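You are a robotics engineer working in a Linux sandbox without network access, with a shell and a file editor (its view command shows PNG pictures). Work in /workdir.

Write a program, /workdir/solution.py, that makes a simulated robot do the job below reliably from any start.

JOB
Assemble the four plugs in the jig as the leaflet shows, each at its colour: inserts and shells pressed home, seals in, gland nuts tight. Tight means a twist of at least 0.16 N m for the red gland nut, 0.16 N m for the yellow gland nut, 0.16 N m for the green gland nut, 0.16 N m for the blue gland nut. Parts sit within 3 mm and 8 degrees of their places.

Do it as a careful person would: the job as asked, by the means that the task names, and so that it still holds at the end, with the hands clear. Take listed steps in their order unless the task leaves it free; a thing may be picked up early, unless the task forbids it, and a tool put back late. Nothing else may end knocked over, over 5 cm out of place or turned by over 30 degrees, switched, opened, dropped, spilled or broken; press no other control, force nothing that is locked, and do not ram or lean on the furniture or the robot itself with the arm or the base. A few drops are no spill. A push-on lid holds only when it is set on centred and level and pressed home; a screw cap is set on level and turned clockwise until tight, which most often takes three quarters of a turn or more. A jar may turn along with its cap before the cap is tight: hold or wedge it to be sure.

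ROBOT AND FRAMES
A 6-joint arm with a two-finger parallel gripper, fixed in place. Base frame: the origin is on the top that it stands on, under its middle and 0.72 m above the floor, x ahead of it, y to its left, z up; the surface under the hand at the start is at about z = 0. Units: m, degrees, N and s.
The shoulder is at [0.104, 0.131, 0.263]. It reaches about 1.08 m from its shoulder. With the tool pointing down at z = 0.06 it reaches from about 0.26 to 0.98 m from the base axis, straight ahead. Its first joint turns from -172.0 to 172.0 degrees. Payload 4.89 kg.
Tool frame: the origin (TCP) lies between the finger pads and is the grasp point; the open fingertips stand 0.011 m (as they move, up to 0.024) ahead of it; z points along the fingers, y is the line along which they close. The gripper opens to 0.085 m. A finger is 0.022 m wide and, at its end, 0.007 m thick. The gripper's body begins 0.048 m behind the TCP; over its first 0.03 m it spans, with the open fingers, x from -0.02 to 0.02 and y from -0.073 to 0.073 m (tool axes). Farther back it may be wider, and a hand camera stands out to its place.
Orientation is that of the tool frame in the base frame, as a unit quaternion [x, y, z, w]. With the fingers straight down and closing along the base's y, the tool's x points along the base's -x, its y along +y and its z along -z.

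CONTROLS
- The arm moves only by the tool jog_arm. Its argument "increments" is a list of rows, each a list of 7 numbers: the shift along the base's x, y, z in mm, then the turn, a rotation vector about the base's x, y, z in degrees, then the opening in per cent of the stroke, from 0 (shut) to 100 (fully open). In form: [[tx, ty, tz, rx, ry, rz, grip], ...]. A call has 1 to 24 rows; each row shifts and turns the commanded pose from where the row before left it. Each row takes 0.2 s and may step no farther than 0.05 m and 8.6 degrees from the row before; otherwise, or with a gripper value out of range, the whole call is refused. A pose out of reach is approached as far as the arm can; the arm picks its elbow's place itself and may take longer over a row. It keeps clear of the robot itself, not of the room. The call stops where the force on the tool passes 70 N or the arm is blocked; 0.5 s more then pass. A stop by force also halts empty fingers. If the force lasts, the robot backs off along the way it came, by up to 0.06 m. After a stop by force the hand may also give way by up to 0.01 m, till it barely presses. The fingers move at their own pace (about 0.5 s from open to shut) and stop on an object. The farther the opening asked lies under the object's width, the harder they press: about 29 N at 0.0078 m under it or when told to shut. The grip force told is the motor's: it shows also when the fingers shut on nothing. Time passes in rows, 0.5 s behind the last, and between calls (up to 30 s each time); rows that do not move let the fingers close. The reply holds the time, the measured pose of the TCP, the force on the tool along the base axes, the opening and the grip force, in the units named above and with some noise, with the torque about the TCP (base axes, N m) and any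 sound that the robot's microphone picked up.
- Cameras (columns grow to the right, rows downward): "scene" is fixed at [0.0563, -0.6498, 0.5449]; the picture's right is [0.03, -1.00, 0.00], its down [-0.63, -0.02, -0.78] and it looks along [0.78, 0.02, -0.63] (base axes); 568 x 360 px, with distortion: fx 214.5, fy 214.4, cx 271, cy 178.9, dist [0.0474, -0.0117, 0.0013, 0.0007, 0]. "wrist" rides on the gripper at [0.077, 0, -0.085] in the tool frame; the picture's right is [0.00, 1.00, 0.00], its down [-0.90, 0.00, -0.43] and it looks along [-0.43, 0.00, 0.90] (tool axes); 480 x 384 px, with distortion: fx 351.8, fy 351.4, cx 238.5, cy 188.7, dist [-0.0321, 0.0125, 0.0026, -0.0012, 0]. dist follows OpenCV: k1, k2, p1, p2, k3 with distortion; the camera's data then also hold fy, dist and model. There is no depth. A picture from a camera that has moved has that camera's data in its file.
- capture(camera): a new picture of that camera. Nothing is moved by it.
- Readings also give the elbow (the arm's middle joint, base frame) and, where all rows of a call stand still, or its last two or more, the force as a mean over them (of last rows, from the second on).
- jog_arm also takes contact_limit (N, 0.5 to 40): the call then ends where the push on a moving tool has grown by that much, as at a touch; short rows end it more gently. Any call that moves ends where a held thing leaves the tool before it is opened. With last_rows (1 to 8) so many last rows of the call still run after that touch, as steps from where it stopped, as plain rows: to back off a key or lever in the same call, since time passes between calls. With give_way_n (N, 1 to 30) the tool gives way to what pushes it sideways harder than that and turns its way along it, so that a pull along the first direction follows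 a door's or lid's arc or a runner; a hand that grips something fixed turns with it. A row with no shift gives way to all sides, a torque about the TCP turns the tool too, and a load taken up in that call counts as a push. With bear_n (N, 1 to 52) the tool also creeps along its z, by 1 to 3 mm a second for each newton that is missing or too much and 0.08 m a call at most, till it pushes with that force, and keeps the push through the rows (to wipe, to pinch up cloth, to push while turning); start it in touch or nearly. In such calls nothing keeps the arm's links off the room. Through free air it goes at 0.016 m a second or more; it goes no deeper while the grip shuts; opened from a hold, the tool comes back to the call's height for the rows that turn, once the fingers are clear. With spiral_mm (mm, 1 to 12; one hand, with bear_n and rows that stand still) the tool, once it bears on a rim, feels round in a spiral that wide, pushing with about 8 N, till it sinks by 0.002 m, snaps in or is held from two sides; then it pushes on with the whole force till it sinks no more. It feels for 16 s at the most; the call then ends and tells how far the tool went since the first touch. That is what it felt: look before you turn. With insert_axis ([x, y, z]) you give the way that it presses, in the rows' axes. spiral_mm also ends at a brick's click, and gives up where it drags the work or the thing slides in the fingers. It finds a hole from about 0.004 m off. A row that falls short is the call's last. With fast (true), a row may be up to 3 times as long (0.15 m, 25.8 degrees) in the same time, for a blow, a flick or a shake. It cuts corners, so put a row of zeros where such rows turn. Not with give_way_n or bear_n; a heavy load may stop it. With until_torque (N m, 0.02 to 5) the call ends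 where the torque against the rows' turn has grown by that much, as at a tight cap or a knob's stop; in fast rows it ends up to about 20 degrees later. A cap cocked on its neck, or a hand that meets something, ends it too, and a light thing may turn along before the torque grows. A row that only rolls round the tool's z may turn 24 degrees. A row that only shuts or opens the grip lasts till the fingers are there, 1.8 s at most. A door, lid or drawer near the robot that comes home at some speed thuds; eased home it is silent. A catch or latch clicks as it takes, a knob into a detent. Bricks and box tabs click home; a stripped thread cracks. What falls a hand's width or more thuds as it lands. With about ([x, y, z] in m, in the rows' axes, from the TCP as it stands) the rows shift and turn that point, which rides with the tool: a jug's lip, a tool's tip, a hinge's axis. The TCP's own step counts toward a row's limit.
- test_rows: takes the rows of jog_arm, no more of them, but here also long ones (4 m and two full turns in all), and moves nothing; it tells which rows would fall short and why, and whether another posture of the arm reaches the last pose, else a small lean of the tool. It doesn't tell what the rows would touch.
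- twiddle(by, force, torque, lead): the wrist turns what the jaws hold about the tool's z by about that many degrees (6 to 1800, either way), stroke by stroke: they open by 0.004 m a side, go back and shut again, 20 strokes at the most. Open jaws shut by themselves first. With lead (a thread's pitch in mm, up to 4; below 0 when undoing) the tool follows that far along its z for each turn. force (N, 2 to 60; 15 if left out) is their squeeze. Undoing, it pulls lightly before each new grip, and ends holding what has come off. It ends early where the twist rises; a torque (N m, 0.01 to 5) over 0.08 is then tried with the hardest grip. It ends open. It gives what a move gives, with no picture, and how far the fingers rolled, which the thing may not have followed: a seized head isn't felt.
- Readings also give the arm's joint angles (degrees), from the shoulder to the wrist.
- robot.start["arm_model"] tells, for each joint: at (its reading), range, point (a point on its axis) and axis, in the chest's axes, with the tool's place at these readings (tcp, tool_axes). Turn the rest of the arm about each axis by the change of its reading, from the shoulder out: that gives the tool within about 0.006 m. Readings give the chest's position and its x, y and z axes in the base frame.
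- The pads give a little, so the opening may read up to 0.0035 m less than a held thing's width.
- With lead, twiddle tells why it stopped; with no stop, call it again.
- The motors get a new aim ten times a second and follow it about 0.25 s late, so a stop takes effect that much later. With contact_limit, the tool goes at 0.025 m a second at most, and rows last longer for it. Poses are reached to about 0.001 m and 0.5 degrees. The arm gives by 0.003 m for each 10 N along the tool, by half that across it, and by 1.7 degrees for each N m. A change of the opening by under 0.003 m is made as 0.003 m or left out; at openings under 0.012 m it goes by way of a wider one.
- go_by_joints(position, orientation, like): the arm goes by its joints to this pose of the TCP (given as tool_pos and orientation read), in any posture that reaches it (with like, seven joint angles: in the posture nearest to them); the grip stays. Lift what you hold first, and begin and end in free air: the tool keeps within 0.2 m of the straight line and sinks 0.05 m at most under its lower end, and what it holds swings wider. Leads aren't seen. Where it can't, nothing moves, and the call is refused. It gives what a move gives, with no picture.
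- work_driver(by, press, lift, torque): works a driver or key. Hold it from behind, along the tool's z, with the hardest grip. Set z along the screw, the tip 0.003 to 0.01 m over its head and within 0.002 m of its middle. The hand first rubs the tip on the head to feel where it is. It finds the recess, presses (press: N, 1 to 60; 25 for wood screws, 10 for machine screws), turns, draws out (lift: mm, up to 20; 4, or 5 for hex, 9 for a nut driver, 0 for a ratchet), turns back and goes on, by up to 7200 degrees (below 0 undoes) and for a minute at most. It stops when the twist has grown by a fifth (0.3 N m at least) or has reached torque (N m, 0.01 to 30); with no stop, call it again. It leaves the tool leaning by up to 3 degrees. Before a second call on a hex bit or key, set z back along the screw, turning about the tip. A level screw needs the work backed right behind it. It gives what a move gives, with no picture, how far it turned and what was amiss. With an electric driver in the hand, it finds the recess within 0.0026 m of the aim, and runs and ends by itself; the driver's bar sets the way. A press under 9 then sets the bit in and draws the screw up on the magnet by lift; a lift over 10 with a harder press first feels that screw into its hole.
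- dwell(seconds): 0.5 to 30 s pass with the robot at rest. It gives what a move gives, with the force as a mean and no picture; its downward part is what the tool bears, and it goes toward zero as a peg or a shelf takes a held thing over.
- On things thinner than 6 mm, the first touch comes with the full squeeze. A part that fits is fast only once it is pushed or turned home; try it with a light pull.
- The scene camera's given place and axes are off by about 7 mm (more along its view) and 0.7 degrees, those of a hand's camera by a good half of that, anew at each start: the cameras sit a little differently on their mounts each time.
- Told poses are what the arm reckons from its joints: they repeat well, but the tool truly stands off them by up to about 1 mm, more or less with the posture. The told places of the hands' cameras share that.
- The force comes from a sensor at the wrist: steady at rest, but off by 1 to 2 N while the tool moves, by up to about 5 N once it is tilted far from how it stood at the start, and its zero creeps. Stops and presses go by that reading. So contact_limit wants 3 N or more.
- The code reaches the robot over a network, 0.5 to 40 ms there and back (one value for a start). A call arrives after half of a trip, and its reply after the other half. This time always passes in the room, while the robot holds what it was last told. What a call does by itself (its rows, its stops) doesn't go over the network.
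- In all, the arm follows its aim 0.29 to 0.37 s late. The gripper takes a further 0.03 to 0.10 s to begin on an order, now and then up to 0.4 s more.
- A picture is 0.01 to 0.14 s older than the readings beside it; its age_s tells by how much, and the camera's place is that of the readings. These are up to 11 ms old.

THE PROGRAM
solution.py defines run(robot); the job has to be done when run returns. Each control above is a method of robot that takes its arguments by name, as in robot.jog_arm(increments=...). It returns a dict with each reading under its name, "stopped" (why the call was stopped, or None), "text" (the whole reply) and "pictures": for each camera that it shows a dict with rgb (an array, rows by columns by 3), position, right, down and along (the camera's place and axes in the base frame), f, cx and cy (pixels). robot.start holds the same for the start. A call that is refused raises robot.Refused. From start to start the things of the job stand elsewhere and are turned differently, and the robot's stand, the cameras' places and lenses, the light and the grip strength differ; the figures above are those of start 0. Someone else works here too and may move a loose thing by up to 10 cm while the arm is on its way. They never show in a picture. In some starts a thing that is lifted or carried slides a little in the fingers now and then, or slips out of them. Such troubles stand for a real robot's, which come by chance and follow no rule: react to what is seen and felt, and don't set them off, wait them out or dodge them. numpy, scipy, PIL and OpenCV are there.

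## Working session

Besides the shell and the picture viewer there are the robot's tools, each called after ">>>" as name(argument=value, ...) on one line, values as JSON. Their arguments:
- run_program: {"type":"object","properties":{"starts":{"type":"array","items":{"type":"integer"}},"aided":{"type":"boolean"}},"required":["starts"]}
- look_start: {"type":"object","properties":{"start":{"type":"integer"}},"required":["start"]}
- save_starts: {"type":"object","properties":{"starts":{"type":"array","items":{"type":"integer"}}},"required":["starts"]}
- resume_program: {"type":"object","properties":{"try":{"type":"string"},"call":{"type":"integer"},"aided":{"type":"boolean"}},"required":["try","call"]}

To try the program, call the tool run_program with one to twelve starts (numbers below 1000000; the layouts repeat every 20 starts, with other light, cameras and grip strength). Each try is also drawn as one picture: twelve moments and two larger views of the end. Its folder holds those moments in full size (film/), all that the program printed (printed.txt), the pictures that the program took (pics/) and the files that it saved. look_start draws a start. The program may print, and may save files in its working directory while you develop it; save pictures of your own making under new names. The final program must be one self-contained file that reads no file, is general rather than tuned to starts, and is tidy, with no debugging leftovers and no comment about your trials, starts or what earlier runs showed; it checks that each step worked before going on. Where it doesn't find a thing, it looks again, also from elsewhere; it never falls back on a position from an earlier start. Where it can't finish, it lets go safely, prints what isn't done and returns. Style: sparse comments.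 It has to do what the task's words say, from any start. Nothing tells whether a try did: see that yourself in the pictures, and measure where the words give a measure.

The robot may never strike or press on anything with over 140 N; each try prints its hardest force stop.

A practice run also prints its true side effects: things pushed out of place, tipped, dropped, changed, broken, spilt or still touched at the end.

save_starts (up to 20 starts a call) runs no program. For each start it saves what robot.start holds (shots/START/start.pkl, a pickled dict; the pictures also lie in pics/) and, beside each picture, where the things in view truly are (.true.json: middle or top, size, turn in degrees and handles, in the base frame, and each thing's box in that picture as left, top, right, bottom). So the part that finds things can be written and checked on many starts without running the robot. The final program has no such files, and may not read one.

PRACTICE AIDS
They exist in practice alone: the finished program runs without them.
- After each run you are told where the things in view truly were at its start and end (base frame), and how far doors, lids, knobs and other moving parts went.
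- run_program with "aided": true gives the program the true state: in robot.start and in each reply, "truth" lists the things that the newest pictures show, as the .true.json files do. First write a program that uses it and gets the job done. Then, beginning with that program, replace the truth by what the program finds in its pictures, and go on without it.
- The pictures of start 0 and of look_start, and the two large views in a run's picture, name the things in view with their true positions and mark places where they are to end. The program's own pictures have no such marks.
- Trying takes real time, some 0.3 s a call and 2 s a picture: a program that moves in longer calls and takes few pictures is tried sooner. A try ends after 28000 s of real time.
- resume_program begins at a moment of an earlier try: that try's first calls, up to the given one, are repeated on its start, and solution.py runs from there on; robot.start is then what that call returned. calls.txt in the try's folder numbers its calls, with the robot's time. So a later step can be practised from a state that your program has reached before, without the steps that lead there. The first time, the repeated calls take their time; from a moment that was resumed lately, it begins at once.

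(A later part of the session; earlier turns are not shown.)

View /workdir/tmp/b.png

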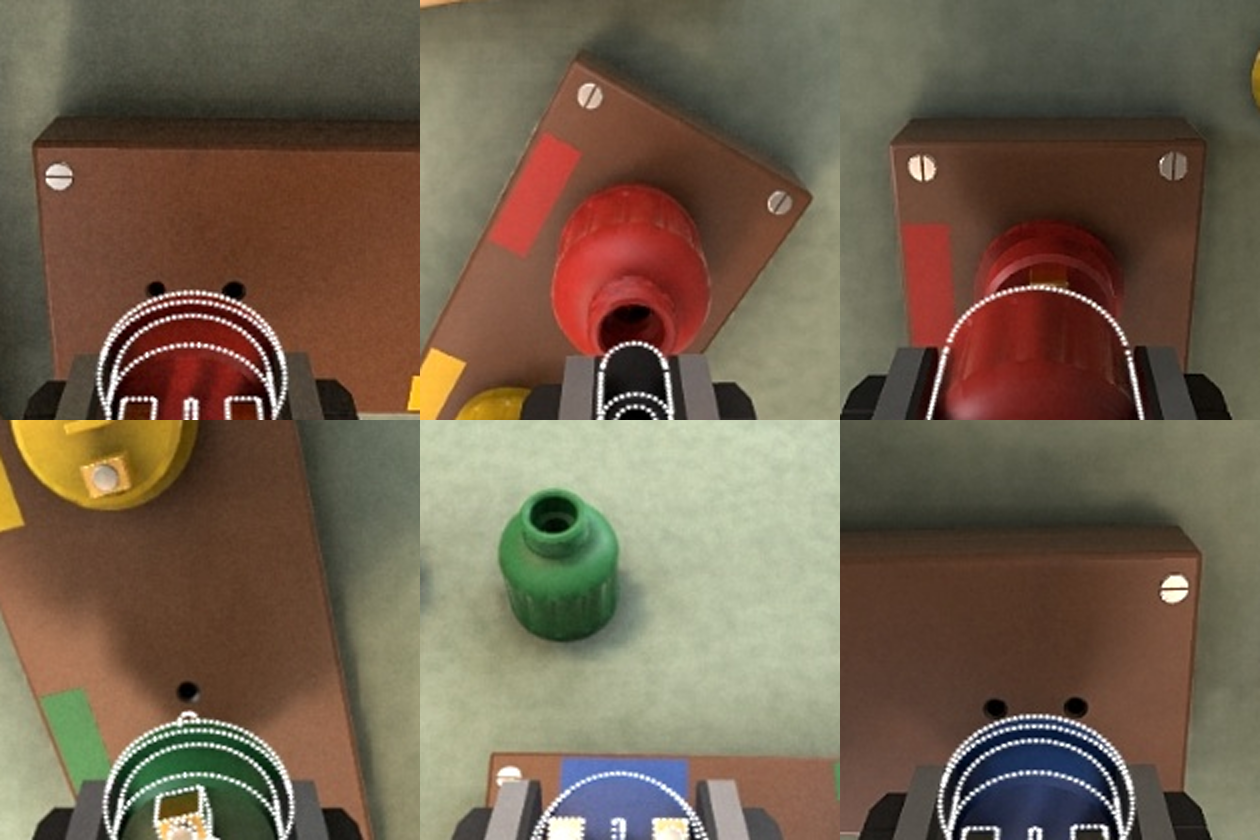

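```bash
cd /workdir; ls; wc -l src/*.py; cat src/10_head.py src/15_hand.py src/20_view.py src/30_jig.py
```

```text
__pycache__
base.py
build.sh
dev.py
exp.py
lg.sh
lib.py
off.py
par.sh
pics
runs
shots
solution.py
src
start0
tmp
  101 src/10_head.py
  110 src/15_hand.py
   98 src/20_view.py
   98 src/30_jig.py
  113 src/40_parts.py
  235 src/45_fit.py
  135 src/50_bench.py
  183 src/60_arm.py
  100 src/70_stock.py
  122 src/75_grasp.py
  208 src/80_handling.py
   44 src/80_job.py
   55 src/90_job.py
 1602 total
"""Assembles four plugs in their jig: inserts, shells, seals, gland nuts. Lengths are in mm."""
import copy
import itertools
import re

import cv2
import numpy as np
from scipy import ndimage
from scipy.optimize import least_squares
from scipy.spatial.transform import Rotation

COLOURS = ("red", "yellow", "green", "blue")
UP = np.array([0.0, 0.0, 1.0])
TOOL_DOWN = np.diag([-1.0, 1.0, -1.0])

JIG_HALF = (148.0, 35.5)
JIG_HEIGHT = 26.0
STATIONS = (-111.0, -37.0, 37.0, 111.0)
PATCH_Y, PATCH_HALF = -29.4, (17.0, 5.5)
PIN_X = 9.5
BLOCK_HALF, BLOCK_HEIGHT = 62.0, 24.0


class Trouble(Exception):
    """A step did not work out."""


def turn(axis, degrees):
    """Rotation matrices about an axis; broadcasts over the angles."""
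    axis = np.asarray(axis, float)
    vec = np.radians(np.asarray(degrees, float))[..., None] * axis / np.linalg.norm(axis, axis=-1, keepdims=True)
    return Rotation.from_rotvec(vec.reshape(-1, 3)).as_matrix().reshape(vec.shape[:-1] + (3, 3))


def rot_z(degrees):
    return turn(UP, degrees)


def rot_y(degrees):
    return turn([0, 1, 0], degrees)


def from_rotvec(degrees):
    return Rotation.from_rotvec(degrees, degrees=True).as_matrix()


def to_rotvec(R):
    return Rotation.from_matrix(R).as_rotvec(degrees=True)


def unit(v):
    return v / np.maximum(np.linalg.norm(v, axis=-1, keepdims=True), 1e-9)


def wrap(degrees, period=360.0):
    return (degrees + period / 2) % period - period / 2


def bearing(v):
    return np.degrees(np.arctan2(v[..., 1], v[..., 0]))


def slant(v):
    """Angle between a direction and the vertical."""
    return np.degrees(np.arccos(np.clip(v[..., 2], -1, 1)))


def ramp(x, zero, one):
    return np.clip((x - zero) / (one - zero), 0, 1)


def first(item):
    return item[0]


def grid(*axes):
    return np.stack(np.meshgrid(*axes, indexing="ij"), -1).reshape(-1, len(axes)).astype(float)


class Pose:
    def __init__(self, R, p):
        self.R, self.p = np.asarray(R, float), np.asarray(p, float)

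    def __matmul__(self, other):
        return Pose(self.R @ other.R, self.R @ other.p + self.p)

    def inverse(self):
        return Pose(self.R.T, -self.R.T @ self.p)

    def to_world(self, points):
        return np.asarray(points, float) @ self.R.T + self.p

    def to_local(self, points):
        return (np.asarray(points, float) - self.p) @ self.R

    def shifted(self, by):
        return Pose(self.R, self.p + by)

    @property
    def axis(self):
        return self.R[:, 2]


# ---------------------------------------------------------------- the robot's build

SHOULDER = np.array([60.0, 0.0, 263.0])
UPPER_ARM, FOREARM, SIDE_STEP, WRIST_LINK, HAND_LENGTH = 425.0, 392.0, 133.0, 100.0, 242.0
PLATE_CENTRE, PLATE_HALF = np.array([0.0, -30.0, 87.0]), np.array([153.0, 187.0, 19.0])
MAX_ROLL = 170.0
FULL_GAP = 85.0


def from_plate(points):
    """Distance from the plate that carries the arm and overhangs the bench."""
    return np.linalg.norm(np.maximum(np.abs(points - PLATE_CENTRE) - PLATE_HALF, 0), axis=-1)


def fingertip(gap):
    """How far the fingertips stand ahead of the TCP."""
    return np.sqrt(57.15 ** 2 - ((gap - 11) / 2) ** 2) - 32.85


def finger_sections(gap):
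    """Cross-sections of one finger from its tip back: (z, half width, inner y, outer y)."""
    tip, inner = fingertip(gap), gap / 2
    return np.array([(tip, 11, inner, inner + 7.5), (tip - 12, 11, inner, inner + 7.5),
                     (tip - 15, 11, inner, inner + 11.5), (tip - 34, 13.5, inner, inner + 16),
                     (tip - 42, 15, inner, inner + 29), (-48, 20, 0.7 * inner, max(inner + 32, 58)),
                     (-72, 20, 0.7 * inner, max(inner + 32, 64))])


def finger_outline(gap):
    z, half, inner, outer = finger_sections(gap).T
    return np.array([[np.c_[sx * half, sy * y, z] for sx, y in ((-1, inner), (1, inner), (1, outer), (-1, outer))]
                     for sy in (-1, 1)]).transpose(0, 2, 1, 3)


def hand_points(gap):
    """Points on the fingers, the gripper's body and its camera, in the tool frame."""
    sections = finger_sections(gap)
    points = []
    for back in (0, 6, 12, 16, 25, 34, 42, 52, 64, 78, 90):
        z = sections[0, 0] - back
        half, inner, outer = (np.interp(-z, -sections[:, 0], sections[:, i]) for i in (1, 2, 3))
        across = np.linspace(inner, outer, 2 + int((outer - inner) / 14))
        points.append(grid(np.linspace(-half, half, 5 if back == 0 else 3), np.r_[across, -across], [z]))
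    ring = rot_z(np.arange(0, 360, 30))[:, :, 0] * 42
    points += [ring - z * UP for z in (74, 100, 130, 160, 190)]
    points += [grid([-20, 0, 20], [-14, 0, 14], [-48]), grid([-62, -48], [-25, 0, 25], [-66, -118]),
               grid([62, 84, 106], [-46, -23, 0, 23, 46], [-66, -104])]
    return np.concatenate(points)


class Posture:
    """The arm's joints for one or many tool poses."""

    def __init__(self, R, p):
        z = R[..., 2]
        self.wrist = p - HAND_LENGTH * z
        flat = self.wrist - SHOULDER
        radius = np.hypot(flat[..., 0], flat[..., 1])
        self.heading = bearing(flat) - np.degrees(np.arcsin(np.minimum(SIDE_STEP / radius, 1)))
        frame = rot_z(self.heading)
        ahead, self.left = frame[..., 0], frame[..., 1]
        self.out = unit(np.cross(z, self.left))
        self.roll = np.degrees(np.arctan2((R[..., 1] * self.out).sum(-1), -(R[..., 0] * self.out).sum(-1)))
        self.knuckle = self.wrist - WRIST_LINK * self.out - SIDE_STEP * self.left
        span = self.knuckle - SHOULDER
        length = np.linalg.norm(span, axis=-1)
        bend = np.arccos(np.clip((UPPER_ARM ** 2 + length ** 2 - FOREARM ** 2) / (2 * UPPER_ARM * length), -1, 1))
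        rise = np.arctan2(span[..., 2], (span * ahead).sum(-1)) + bend
        self.elbow = SHOULDER + UPPER_ARM * (np.cos(rise)[..., None] * ahead + np.sin(rise)[..., None] * UP)
        fold = (unit(self.knuckle - self.elbow) * -self.out).sum(-1)
        self.strain = ramp(length, 770, 810) + ramp(length, 220, 130) + ramp(radius, 260, 190)
        self.in_reach = ((length < 810) & (length > 130) & (radius > 190) & (np.abs(self.heading) < 165)
                         & (np.abs(self.roll) <= MAX_ROLL) & (np.abs((z * self.left).sum(-1)) < 0.88) & (fold < 0.3))

    def links(self):
        """Centres of balls of radius 60 that cover the forearm and the wrist."""
        forearm = [self.elbow + t * (self.knuckle - self.elbow) for t in (0, 0.25, 0.5, 0.7, 0.85, 1)]
        return np.stack(forearm + [self.knuckle + y * self.left for y in (65, SIDE_STEP)] + [self.wrist], -2)


def rolled(z, p, roll):
    """The orientations with this finger direction and this angle of the last joint."""
    out = Posture(np.stack([z, z, z], -1), p).out
    x = (turn(z, roll) @ -out[..., None])[..., 0]
    return np.stack([x, np.cross(z, x), z], -1)


def straight(a, b, step=45.0, step_degrees=8.0):
    spin = to_rotvec(b.R @ a.R.T)
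    count = int(max(1, np.ceil(np.linalg.norm(b.p - a.p) / step), np.ceil(np.linalg.norm(spin) / step_degrees)))
    return [Pose(from_rotvec(spin * t) @ a.R, a.p + t * (b.p - a.p)) for t in np.arange(1, count + 1) / count]


def swing(a, b):
    """Poses on an arc round the arm's base, along which the last joint stays in its range."""
    ends = []
    for pose in (a, b):
        flat = pose.p - SHOULDER
        ends.append(np.r_[bearing(flat), np.hypot(*flat[:2]), pose.p[2], pose.axis @ rot_z(bearing(flat)), Posture(pose.R, pose.p).roll])
    for count in range(1, 120):
        v = ends[0] + np.linspace(0, 1, count + 1)[:, None] * (ends[1] - ends[0])
        frames = rot_z(v[:, 0])
        p = frames[:, :, 0] * v[:, 1:2] + v[:, 2:3] * UP + SHOULDER * [1, 1, 0]
        R = rolled(unit((frames @ v[:, 3:6, None])[..., 0]), p, v[:, 6])
        spins = np.linalg.norm(to_rotvec(R[1:] @ R[:-1].transpose(0, 2, 1)), axis=1)
        if np.linalg.norm(np.diff(p, axis=0), axis=1).max() < 48 and spins.max() < 8.4 and count > abs(v[-1, 6] - v[0, 6]) / 30:
            return [Pose(*pose) for pose in zip(R[1:], p[1:])]
    raise Trouble("no way between two poses")


# ---------------------------------------------------------------- pictures

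class View:
    """A picture, the place of its camera, and its colours measured against the bench top's."""

    def __init__(self, picture, camera, bench_tint=None):
        self.camera = camera
        self.rgb = picture["rgb"].astype(np.float32)
        self.K = np.array([[picture["f"], 0, picture["cx"]], [0, picture.get("fy", picture["f"]), picture["cy"]], [0, 0, 1.0]])
        self.dist = np.array(picture.get("dist", np.zeros(5)), float)
        self.height, self.width = self.rgb.shape[:2]
        self.clear = np.ones((self.height, self.width), np.float32)
        logs = np.log(cv2.GaussianBlur(self.rgb, (0, 0), 0.7) + 6)
        tint = logs[..., [0, 2]] - logs[..., [1]]
        if bench_tint is None:
            green = -(tint[..., 0] + 0.35 * tint[..., 1])
            chosen = green > np.percentile(green, 80)
            bench_tint = np.append(np.median(tint[chosen], 0), np.median(logs[chosen, 1]))
        self.bench_tint = bench_tint
        self.u, self.v = (tint - bench_tint[:2]).astype(np.float32).transpose(2, 0, 1)
        self.light = (logs.max(2) - bench_tint[2]).astype(np.float32)
        self.tone = cv2.GaussianBlur(np.sqrt(self.rgb + 4), (0, 0), 0.5)
        self.maps = {}

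    def shade(self, name):
        """How much each pixel looks like a colour, from 0 to 1."""
        if name not in self.maps:
            u, v, light = self.u, self.v, self.light
            rule = {
                "red": lambda: ramp(u, 0.62, 0.85) * ramp(v + 0.25 * u, -0.25, -0.05),
                "yellow": lambda: ramp(v, -0.4, -0.65) * ramp(u, 0.05, 0.15) * ramp(u + 0.15 * v, 0.5, 0.4),
                "green": lambda: ramp(u, -0.17, -0.32) * ramp(v, 0.25, 0.1),
                "blue": lambda: ramp(v, 0.32, 0.52) * ramp(u, 0.1, 0.0),
                "black": lambda: (ramp(cv2.morphologyEx(light, cv2.MORPH_BLACKHAT, np.ones((65, 65))), 0.35, 0.6) * ramp(light, -0.4, -0.65)
                                  * ramp(np.abs(u - 0.1), 0.35, 0.25) * ramp(np.abs(v - 0.15), 0.45, 0.3)),
                "brown": lambda: ramp(u, 0.13, 0.25) * ramp(u, 0.9, 0.7) * ramp(v + 0.5 * u, -0.2, -0.05) * ramp(light, 0.6, 0.3),
                "bench": lambda: (ramp(np.abs(cv2.GaussianBlur(u + 0.3 * v, (0, 0), 1) + 0.04), 0.115, 0.085)
                                  * ramp(np.abs(v), 0.35, 0.25) * ramp(light, -1.2, -0.9) * (self.rgb.max(2) < 232)),
            }[name]
            self.maps[name] = rule().astype(np.float32)
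        return self.maps[name]

    def project(self, points):
        q = self.camera.to_local(points)
        depth = np.maximum(q[..., 2], 1.0)
        x, y = np.clip(q[..., 0] / depth, -1.7, 1.7), np.clip(q[..., 1] / depth, -1.7, 1.7)
        k1, k2, p1, p2, k3 = self.dist
        r = x * x + y * y
        g = 1 + r * (k1 + r * (k2 + r * k3))
        pixels = np.stack([x * g + 2 * p1 * x * y + p2 * (r + 2 * x * x), y * g + p1 * (r + 2 * y * y) + 2 * p2 * x * y], -1)
        return np.where(q[..., 2:] > 1.0, pixels * self.K.diagonal()[:2] + self.K[:2, 2], -1000.0)

    def scale(self, point):
        """Pixels to the mm at a point."""
        return self.K[0, 0] / np.linalg.norm(point - self.camera.p)

    def rays(self, pixels):
        flat = cv2.undistortPoints(np.asarray(pixels, float).reshape(-1, 1, 2), self.K, self.dist).reshape(-1, 2)
        return unit(np.c_[flat, np.ones(len(flat))] @ self.camera.R.T).reshape(np.shape(pixels)[:-1] + (3,))

    def on_level(self, pixels, z):
        rays = self.rays(pixels)
        return self.camera.p + rays * (z - self.camera.p[2]) / np.minimum(rays[..., 2:], -1e-3)

    def at(self, image, points):
        """The image's values where these points show; zero outside the picture."""
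        return sample(image, self.project(points))

    def without(self, solids, margin=2):
        """The same view with these convex solids left out of account."""
        view = copy.copy(self)
        hidden = np.zeros(self.clear.shape, np.uint8)
        for points in solids:
            pixels = self.project(points)
            if (pixels > -1000).all():
                cv2.fillConvexPoly(hidden, cv2.convexHull(pixels.clip(-2000, 2000).round().astype(np.int32)), 1)
        view.clear = self.clear * (1 - cv2.dilate(hidden, np.ones((2 * margin + 1,) * 2)))
        return view


def sample(image, pixels):
    flat = pixels.reshape(-1, 2).astype(np.float32)
    padded = np.resize(flat, (len(flat) // 1024 + 1, 1024, 2))
    values = cv2.remap(image, padded, None, cv2.INTER_LINEAR)
    return values.reshape((-1,) + image.shape[2:])[:len(flat)].reshape(pixels.shape[:-1] + image.shape[2:])


def told_camera(picture):
    u, _, v = np.linalg.svd(np.array([picture["right"], picture["down"], picture["along"]], float).T)
    return Pose(u @ v, 1000 * np.array(picture["position"]))


def level_grid(centre, half, step, z):
    """Points of a level rectangle, indexed [x, y]."""
    xs, ys = (np.arange(-(h // step), h // step + 1) * step + c for c, h in zip(centre[:2], half))
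    return grid(xs, ys, [z]).reshape(len(xs), len(ys), 3)


# ---------------------------------------------------------------- the jig

def spot_jig(view, centre, half, step):
    """Places where a picture shows a brown bar with coloured patches on the bench, best first."""
    cells = level_grid(centre, (half, half), step, JIG_HEIGHT)
    brown, bench = view.at(view.shade("brown"), cells), view.at(view.shade("bench"), cells)
    brown *= view.at(view.clear, cells)
    patches = view.at(np.max([view.shade(c) for c in COLOURS], 0), cells)
    around = level_grid((0, 0), (200, 200), step, 0)
    best, best_yaw = np.full(brown.shape, -1.0), np.zeros(brown.shape)
    for yaw in np.arange(0, 360, 3.0):
        x, y = (around @ rot_z(yaw)).transpose(2, 0, 1)[:2]
        outside = np.maximum(np.abs(x) - JIG_HALF[0], np.abs(y) - JIG_HALF[1])
        patch = (np.abs(y - PATCH_Y) < PATCH_HALF[1]) & (np.abs(x[..., None] - STATIONS).min(-1) < PATCH_HALF[0])
        top, ring = (outside < 0) & ~patch, (outside > 4) & (outside < 40)

        def mean(image, where):
            return cv2.filter2D(image, -1, (where / where.sum()).astype(np.float32), borderType=cv2.BORDER_CONSTANT)

        score = mean(brown, top) * np.sqrt(np.maximum(mean(bench, ring), 0)) * (0.7 + 0.5 * mean(patches, patch))
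        best_yaw[score > best] = yaw
        best = np.maximum(best, score)
    peaks = np.argwhere((best == ndimage.maximum_filter(best, int(200 / step))) & (best > 0.15))
    found = [(best[i, j], Pose(rot_z(best_yaw[i, j]), cells[i, j])) for i, j in peaks]
    return sorted(found, key=lambda item: -item[0])


HOLES = np.array([(x + side * PIN_X, 0, 0) for x in STATIONS for side in (-1, 1)])
PATCHES = np.array([(x, PATCH_Y, 0) for x in STATIONS])


def jig_marks(view, jig):
    """The pixels of the jig's holes and colour patches, as (index into HOLES + PATCHES, pixel)."""
    red = view.rgb[..., 0] + 4
    dark = ramp(cv2.GaussianBlur(red, (0, 0), 0.8) / cv2.medianBlur(red.clip(0, 255).astype(np.uint8), 19), 0.85, 0.55)
    dark = (dark * view.clear).astype(np.float32)
    shifts = grid(np.arange(-14, 15), np.arange(-14, 15), [0])
    tries = [(view.at(dark, jig.to_world(HOLES @ rot_z(yaw).T + shifts[:, None])).sum(1), yaw) for yaw in np.arange(-4, 4.1, 0.5)]
    score, yaw = max(tries, key=lambda item: item[0].max())
    if score.max() < 3:
        return []
    jig = jig @ Pose(rot_z(yaw), shifts[score.argmax()])
    marks = []
    for index, mark in enumerate(np.r_[HOLES, PATCHES]):
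        is_hole = index < len(HOLES)
        around = level_grid((0, 0), (5.5, 5.5) if is_hole else (22, 8), 0.25, 0)
        for _ in range(4):
            cells = jig.to_world(mark + around)
            if view.at(view.clear, cells).min() < 0.99:
                break
            colours = view.at(view.rgb, cells)
            if is_hole:
                radius = np.linalg.norm(around, axis=-1)
                weight = ramp(colours[..., 0] / max(np.median(colours[radius > 4, 0]), 1), 0.85, 0.6) * (radius < 4.5)
            else:
                board = np.median(np.r_[colours[:8, 20:], colours[-8:, 20:]], (0, 1))
                paint = np.median(colours[50:-50, 24:-24], (0, 1)) - board
                weight = ramp((colours - board) @ paint / max(paint @ paint, 100), 0.3, 0.7) * (around[..., 1] > -6.5)
            area = weight.sum() / 16
            if not (8 < area < 40 if is_hole else 300 < area < 450):
                break
            mark = mark + (weight[..., None] * around).sum((0, 1)) / weight.sum()
        else:
            marks.append((index, view.project(jig.to_world(mark))))
    return marks


def calibrate(views, jig, mount):
    """The jig's pose and the camera's true mount that together explain the marks in all views."""
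    marks = [jig_marks(view, jig) for view in views]
    if sum(len(found) >= 6 for found in marks) < 4:
        raise Trouble("the jig's holes were not seen from enough sides")

    def unpack(x):
        return jig @ Pose(rot_z(x[3]), x[:3]), mount @ Pose(from_rotvec(x[7:10]), x[4:7])

    def misfit(x):
        new_jig, new_mount = unpack(x)
        places = new_jig.to_world(np.r_[HOLES, PATCHES + [0, x[10], 0]])
        errors = [[(new_jig.p[2] - JIG_HEIGHT) / 3], x[4:7] / 30, x[7:10] / 3, [x[10] / 3]]
        for view, found in zip(views, marks):
            view.camera = view.tool @ new_mount
            errors += [view.project(places[index]) - pixel for index, pixel in found]
        return np.concatenate(errors)

    result = least_squares(misfit, np.zeros(11), loss="soft_l1", f_scale=0.3)
    if np.median(np.abs(misfit(result.x))) > 0.6:
        raise Trouble("the views of the jig do not agree")
    return unpack(result.x)


def station_colours(views, jig):
    spots = jig.to_world(PATCHES[:, None] + grid(np.arange(-12, 13, 4), [-2, 0, 2], [0]))
    votes = sum(np.array([view.at(view.shade(colour) * view.clear, spots).mean(1) for colour in COLOURS]) for view in views)
    order = max(itertools.permutations(range(4)), key=lambda p: votes[range(4), p].sum())
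    return dict(zip(COLOURS, order))
```

```bash
cd /workdir; cat src/40_parts.py src/45_fit.py
```

```text
# ---------------------------------------------------------------- the parts' shapes

RADIALS = rot_z(np.arange(0, 360, 15))[:, :, 0]


def spread(a, b, step=1.2):
    count = max(1, int(round(np.linalg.norm(b - a) / step)))
    return a + (np.arange(count)[:, None] + 0.5) / count * (b - a)


class Lathe:
    """A round solid; its section runs counter-clockwise through (radius, z)."""

    def __init__(self, section, x=0.0):
        self.section, self.offset = np.array(section, float), np.array([x, 0.0, 0.0])
        steps = np.roll(self.section, -1, 0) - self.section
        self.normals = unit(steps[:, ::-1] * [1, -1])
        self.map = np.zeros((480, 240), np.uint8)
        cv2.fillPoly(self.map, [((self.section + [0, 30]) * 8).round().astype(np.int32)], 1)
        rings = [RADIALS * r + z * UP + self.offset for r, z in self.section]
        self.pieces = [np.r_[a, b] for a, b, step in zip(rings, rings[1:], steps) if step[1] > 0]

    def inside(self, points):
        q = points - self.offset
        rows, columns = ((q[..., 2] + 30) * 8).round().astype(int), (np.hypot(q[..., 0], q[..., 1]) * 8).round().astype(int)
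        return self.map[rows.clip(0, 479), columns.clip(0, 239)] > 0

    def edges(self, eye):
        eye = eye - self.offset
        for i, ((r, z), normal) in enumerate(zip(self.section, self.normals)):
            if r > 0:
                count = int(2 * np.pi * r / 1.2)
                frames = rot_z(np.arange(count) * 360 / count)
                ring = frames[:, :, 0] * r + z * UP
                facing = [((frames[:, :, 0] * n[0] + n[1] * UP) * (eye - ring)).sum(1) for n in (self.normals[i - 1], normal)]
                shows = (facing[0] * facing[1] < 0) | (self.normals[i - 1] @ normal < 0.5)
                yield ring[shows] + self.offset, frames[shows, :, 1]
            if normal[0] > 0.05:
                cosine = (r - normal[1] * (eye[2] - z) / normal[0]) / max(np.hypot(*eye[:2]), 1e-6)
                for side in (-1, 1) if abs(cosine) < 1 else ():
                    radial = rot_z(bearing(eye) + side * np.degrees(np.arccos(cosine)))[:, 0]
                    a, b = (radial * radius + height * UP for radius, height in self.section[[i, (i + 1) % len(self.section)]])
                    yield spread(a, b) + self.offset, np.tile(unit(b - a), (len(spread(a, b)), 1))


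class Box:
    def __init__(self, centre, half):
        self.centre, self.half = np.array(centre, float), np.array(half, float)
        self.pieces = [self.centre + grid([-1, 1], [-1, 1], [-1, 1]) * self.half]

    def inside(self, points):
        return (np.abs(points - self.centre) < self.half).all(-1)

    def edges(self, eye):
        for a, b in itertools.combinations(self.pieces[0], 2):
            if np.count_nonzero(a - b) == 1:
                yield spread(a, b), np.tile(unit(b - a), (len(spread(a, b)), 1))


class Shape:
    """A part about the middle of its bounding box, z up as it sits in the plug."""

    def __init__(self, name, body, extras=()):
        self.name, self.body, self.solids = name, body, [body, *extras]
        self.pieces = [piece for solid in self.solids for piece in solid.pieces]
        self.hull = np.unique(np.concatenate(self.pieces).round(2), axis=0)
        self.radius = np.linalg.norm(self.hull, axis=1).max()
        self.width = 2 * self.hull[:, 0].max()
        self.half_height = round(self.hull[:, 2].max())
        self.middle = np.average([piece.mean(0) for piece in body.pieces], 0, [np.ptp(piece, axis=0).prod() for piece in body.pieces])

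    def edges(self, eye, solids=None):
        """Points of the outline and creases that show from the eye, with their directions."""
        points, directions = (np.concatenate(items) for items in zip(*(edge for solid in solids or self.solids for edge in solid.edges(eye))))
        sight = points[:, None] + unit(eye - points)[:, None] * np.r_[0.6, 1.2, np.arange(2, 46, 1.5)][:, None]
        outward = unit(points * [1, 1, 0]) * 0.15
        hidden = np.any([solid.inside(sight + outward[:, None]) for solid in self.solids], 0).any(1)
        return points[~hidden], directions[~hidden]


INSERT = Shape("insert", Lathe([(0, -2.6), (18.4, -2.6), (18.5, 1.3), (15.5, 1.3), (15.5, 11.9), (0, 11.9)]), [
    *(Lathe([(0, -22), (1, -22), (1.9, -20), (1.9, -2.6), (0, -2.6)], x) for x in (-PIN_X, PIN_X)),
    *(Box((x, 0, 16), (2.9, 3.95, 4.05)) for x in (-PIN_X, PIN_X)),
    *(Lathe([(0, 20), (2.15, 20), (2.15, 21.8), (0, 21.8)], x) for x in (-PIN_X, PIN_X)),
    Box((0, 0, 16.3), (0.75, 3.75, 4.4))])
SHELL = Shape("shell", Lathe([(16, -21.7), (18.45, -21.7), (18.7, -18), (18.7, 4.7), (17.7, 7.9), (12, 12), (10.1, 14.2),
                              (9.7, 21.7), (6.9, 21.7), (6.9, 8), (16, 2)]))
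NUT = Shape("gland nut", Lathe([(10, -10.6), (13.5, -10.6), (13.9, -7), (13.9, 7), (13, 11), (4.7, 11), (4.7, 8.3), (10, 8.3)]))
SEAL = Shape("seal", Lathe([(3.6, -8.6), (6.25, -8.6), (6.55, -6.5), (6.55, 6.5), (6.25, 8.6), (3.6, 8.6)]))
BLOCK = Shape("block", Box((0, 0, 0), (BLOCK_HALF, BLOCK_HALF, BLOCK_HEIGHT / 2)))


class Part:
    """A part; its pose is None while it is in the hand or not found."""

    def __init__(self, shape, colour):
        self.shape, self.colour = shape, colour
        self.pose, self.station = None, None

    def __str__(self):
        return self.shape.name if self.shape is SEAL else f"{self.colour} {self.shape.name}"

    @property
    def centre(self):
        return self.pose.p

    def solids(self):
        return [self.pose.to_world(piece) for piece in self.shape.pieces]

    def hull(self):
        return self.pose.to_world(self.shape.hull)


# ---------------------------------------------------------------- finding parts in pictures

def edge_pixels(shape, pose, view, solids=None):
    """The shape's visible edge points, their pixels and their normals in the picture."""
    points, directions = shape.edges(pose.to_local(view.camera.p), solids)
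    pixels = view.project(pose.to_world(points))
    along = view.project(pose.to_world(points + directions)) - pixels
    keep = (sample(view.clear, pixels) > 0.99) & (np.linalg.norm(along, axis=1) > 0.3 * view.scale(pose.p))
    return points[keep], pixels[keep], unit(along[keep])[:, ::-1] * [1, -1]


def edge_profiles(view, pixels, normals, reach):
    """Offsets along the normals, and the contrast there."""
    offsets = np.arange(-np.ceil(2 * reach) - 1, np.ceil(2 * reach) + 2) / 2
    spots = pixels[:, None] + normals[:, None] * offsets[:, None]
    tones = sum(sample(view.tone, spots + normals[:, None, ::-1] * [side, -side]) for side in (-1, 0, 1)) / 3
    return offsets[1:-1], np.linalg.norm(tones[:, 2:] - tones[:, :-2], axis=-1)


def edge_support(shape, pose, views, solids=None):
    """The share of the shape's edges that the pictures bear out."""
    found = []
    for view in views:
        offsets, contrast = edge_profiles(view, *edge_pixels(shape, pose, view, solids)[1:], 2.5)
        near = contrast[:, np.abs(offsets) <= 0.5].max(1, initial=0)
        found.append(ramp(near, 0.15, 0.7) * ramp(near / (contrast.max(1, initial=0) + 1e-6), 0.5, 0.9))
    return np.concatenate(found).sum() / (sum(map(len, found)) + 10)


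def fit_edges(shape, pose, views, freedom, axes=None, reach=2.5, solids=None):
    """Moves the shape onto the pictures' edges. Freedom is how far it may shift (mm) and turn (degrees) in these axes."""
    axes = np.eye(3) if axes is None else axes
    start, x, freedom = pose, np.zeros(6), np.maximum(np.array(freedom, float), 1e-3)

    def moved(x):
        return Pose(from_rotvec(axes @ x[3:]) @ start.R, start.p + axes @ x[:3])

    for spread_mm in np.geomspace(reach, 0.2, 9):
        pose, nudged = moved(x), [moved(x + 0.1 * step) for step in np.eye(6)]
        normal_matrix, pull = np.diag(freedom ** -2), -x * freedom ** -2
        for view in views:
            width = max(spread_mm * view.scale(pose.p), 0.6)
            points, pixels, normals = edge_pixels(shape, pose, view, solids)
            offsets, contrast = edge_profiles(view, pixels, normals, 2.5 * width + 0.5)
            left, middle, right = contrast[:, :-2], contrast[:, 1:-1], contrast[:, 2:]
            peak = (middle >= left) & (middle > right)
            where = offsets[1:-1] + 0.25 * (left - right) / np.where(peak, left - 2 * middle + right, -1e9)
            chance = peak * ramp(middle, 0.15, 1.5) * np.exp(-0.5 * (where / width) ** 2)
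            errors = (chance * where).sum(1) / (chance.sum(1) + 1e-9)
            weights = chance.sum(1) / (chance.sum(1) + 0.25) / (3 * width) ** 2
            slopes = np.array([((view.project(other.to_world(points)) - pixels) * normals).sum(1) / 0.1 for other in nudged])
            normal_matrix += (slopes * weights) @ slopes.T
            pull += (slopes * weights) @ errors
        x = x + np.linalg.solve(normal_matrix, pull)
    return moved(x)


def slide(shape, colour, pose, views, shifts):
    """The pose after the shift at which the body's edges lie best on the rim of something of this colour."""
    score = 0
    for view in views:
        _, pixels, normals = edge_pixels(shape, pose, view, [shape.body])
        moves = (view.project(pose.p + shifts) - view.project(pose.p))[:, None]
        step = normals * max(0.7, 0.6 * view.scale(pose.p))
        contrast = np.linalg.norm(sample(view.tone, pixels + moves + step) - sample(view.tone, pixels + moves - step), axis=-1)
        inward = unit(view.project(pose.to_world(shape.middle)) - pixels) * 1.5 * view.scale(pose.p)
        tinted = sample(view.shade(colour), pixels + moves + inward)
        score += (ramp(contrast, 0.2, 1.5) * (0.4 + tinted)).sum(1) / (len(pixels) + 10)
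    return pose.shifted(shifts[np.argmax(score)])


class Blot:
    """The patch of one colour that a view shows round a point."""

    def __init__(self, view, colour, point, radius):
        self.view = view
        scale = view.scale(point)
        self.zoom = min(1.0, 28 / (radius * scale))
        half = int(1.3 * radius * scale * self.zoom) + 3
        self.corner = view.project(point) - half / self.zoom
        pixels = self.corner + grid(*2 * [np.arange(2 * half + 1)]).reshape(2 * half + 1, -1, 2)[..., ::-1] / self.zoom
        others = np.max([sample(view.shade(other), pixels) for other in COLOURS if other != colour], 0)
        clear = sample(view.clear, pixels) > 0.5
        mask = (sample(view.shade(colour), pixels) > 0.5) & clear
        labels = ndimage.label(ndimage.binary_fill_holes(ndimage.binary_closing(mask, iterations=1)))[0]
        distance = np.linalg.norm(pixels - view.project(point), axis=-1) / (radius * scale)
        counts = np.bincount(labels[distance < 0.6], minlength=2)[1:]
        self.mask = np.isin(labels, 1 + np.flatnonzero(counts > 0.2 * counts.max())) & (distance < 1.3)
        self.counts = clear & ((others < 0.5) | self.mask)
        self.whole = clear[distance < 0.9].mean()
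        self.centre = pixels[self.mask].mean(0) if self.mask.any() else view.project(point)

    def draw(self, pose, pieces, grow):
        drawn = np.zeros(self.mask.shape, np.uint8)
        for piece in pieces:
            outline = (self.view.project(pose.to_world(piece)) - self.corner) * self.zoom
            outline += grow * unit(outline - outline.mean(0))
            cv2.fillConvexPoly(drawn, cv2.convexHull((outline * 16).round().astype(np.int32)), 1, shift=4)
        return drawn > 0

    def overlap(self, shape, pose, with_metal=False):
        counts = self.counts
        if with_metal:
            counts = counts & ~self.draw(pose, shape.pieces[len(shape.body.pieces):], 0.5)
        drawn = self.draw(pose, shape.body.pieces, -0.5)
        return (drawn & self.mask & counts).sum() / max(((drawn | self.mask) & counts).sum(), 1)


def crossing(views, pixels, near):
    """The point where the pixels' rays meet."""
    matrix, vector = 0.003 * np.eye(3), 0.003 * near
    for view, pixel in zip(views, pixels):
        ray = view.rays(pixel)
        across = np.eye(3) - np.outer(ray, ray)
        matrix, vector = matrix + across, vector + across @ view.camera.p
    return np.linalg.solve(matrix, vector)


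def sightings(views, colours, cells):
    """For each colour, the cells on which the views agree that something of that colour stands there."""
    seen, votes = np.zeros(cells.shape[:-1]), {colour: np.zeros(cells.shape[:-1]) for colour in colours}
    for view in views:
        pixels = view.project(cells)
        weight = sample(view.clear, pixels) * ramp(np.linalg.norm(cells - view.camera.p, axis=-1), 750, 450)
        seen += weight
        for colour in colours:
            votes[colour] += weight * sample(view.shade(colour), pixels)
    found = {}
    for colour in colours:
        blur = 0.8 if colour == "black" else 1.8
        share = ndimage.gaussian_filter(votes[colour] / np.maximum(seen, 1.3), (0, blur, blur))
        peaks = (share == ndimage.maximum_filter(share, (5, 5 * blur + 1, 5 * blur + 1))) & (share > 0.3)
        found[colour] = cells[peaks][np.argsort(-share[peaks])]
    return found


def best_views(views, point, radius, count=4):
    """Near views that show the point whole, from different sides."""
    rim = point + radius * np.r_[np.eye(3), -np.eye(3)]
    left = [view for view in views if view.at(view.clear, rim).mean() > 0.6]
    chosen = []
    while left and len(chosen) < count:
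        def cost(view):
            sight = view.camera.p - point
            alike = max((unit(sight) @ unit(other.camera.p - point) for other in chosen), default=0)
            return np.linalg.norm(sight) * (2 - view.at(view.clear, rim).min() + ramp(alike, 0.85, 1))
        chosen.append(min(left, key=cost))
        left.remove(chosen[-1])
    return chosen


SURE, LIKELY = 0.8, 0.66
TILTS = np.array([rot_z(heading) @ rot_y(tilt) for tilt in (0, 49, 78, 106, 142, 180) for heading in np.arange(0, 360 if tilt % 180 else 1, 24)])


def rest_gap(shape, pose):
    """How far a pose is from resting on the bench, the block or the jig."""
    low = pose.to_world(shape.hull)[:, 2].min()
    if shape is INSERT and -1 < low < 25 and slant(pose.axis) < 60:
        return 0.0
    return max(min(abs(low), abs(low - 25)) - 1.5, 0.0)


def blots_of(colour, point, radius, views):
    for _ in range(3):
        blots = [Blot(view, colour, point, max(radius, 12)) for view in views]
        whole = [blot for blot in blots if blot.whole > 0.97 and blot.mask.any()] or blots
        point = crossing([blot.view for blot in whole], [blot.centre for blot in whole], point)
    return point, blots


def likeness(shape, colour, pose, views):
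    """How well the pictures show this part in this pose, up to 1."""
    blots = [Blot(view, colour, pose.to_world(shape.middle), max(shape.radius, 12)) for view in views]
    overlaps = [blot.overlap(shape, pose, with_metal=True) for blot in blots]
    return 0.25 * (np.mean(overlaps) + max(overlaps)) + 0.5 * edge_support(shape, pose, views)


def polish(shape, pose, views, tilt):
    pose = fit_edges(shape, pose, views, [4, 4, 4, tilt, tilt, 0], pose.R, 1.5, [shape.body])
    return fit_edges(shape, settle_spin(shape, pose, views), views, [3, 3, 3, 5, 5, 10 * (shape is INSERT)], pose.R, 1.2)


def recognise(shape, colour, point, views, upright_only=False):
    """The pose in which the shape best explains what is seen near a point, and how well (up to 1)."""
    views = best_views(views, point, shape.radius)
    if len(views) < 2:
        return 0.0, None

    def judged(pose):
        return likeness(shape, colour, pose, views) - 0.02 * min(rest_gap(shape, pose), 8) + 0.015 * (slant(pose.axis) < 12), pose

    span = np.arange(-8, 8.1, 1.0)
    standing = Pose(np.eye(3), [*point[:2], shape.half_height])
    results = [judged(polish(shape, slide(shape, colour, standing, views, grid(span, span, [0, 5] if shape is INSERT else [0])), views, 4))]
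    if results[0][0] > SURE or upright_only:
        return results[0]
    point, blots = blots_of(colour, point, shape.radius, views)

    def overlap(pose):
        return np.mean([blot.overlap(shape, pose) for blot in blots])

    guesses = [Pose(R, point - R @ shape.middle) for R in TILTS]
    scores = np.array([overlap(pose) - 0.005 * min(rest_gap(shape, pose), 8) for pose in guesses])
    tried = []
    for i in np.argsort(-scores):
        if scores[i] < max(0.45, scores.max() - 0.15) or len(tried) == 5 or max(results, key=first)[0] > SURE:
            break
        if all(guesses[i].axis @ axis < 0.85 for axis in tried):
            tried.append(guesses[i].axis)
            results.append(judged(polish(shape, climb(overlap, guesses[i], shape.middle, tilting=i > 0), views, 15 if i else 4)))
    return max(results, key=first)


def climb(score, pose, pivot, tilting):
    best = score(pose)
    for size in (2.0, 1.0, 1.0):
        for step in np.r_[np.eye(5), -np.eye(5)] * size:
            if tilting or not step[3:].any():
                R = pose.R @ from_rotvec(4 * np.append(step[3:], 0))
                other = Pose(R, pose.p + (pose.R - R) @ pivot + step[:3])
                value = score(other)
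                if value > best:
                    best, pose = value, other
    return pose


def settle_spin(shape, pose, views):
    """Turns an insert about its axis till its pins and terminals match."""
    if shape is not INSERT:
        return pose
    options = [Pose(pose.R @ rot_z(spin), pose.p) for spin in np.arange(0, 180, 7.5)]
    return max(options, key=lambda option: edge_support(INSERT, option, views, INSERT.solids[1:]))
```

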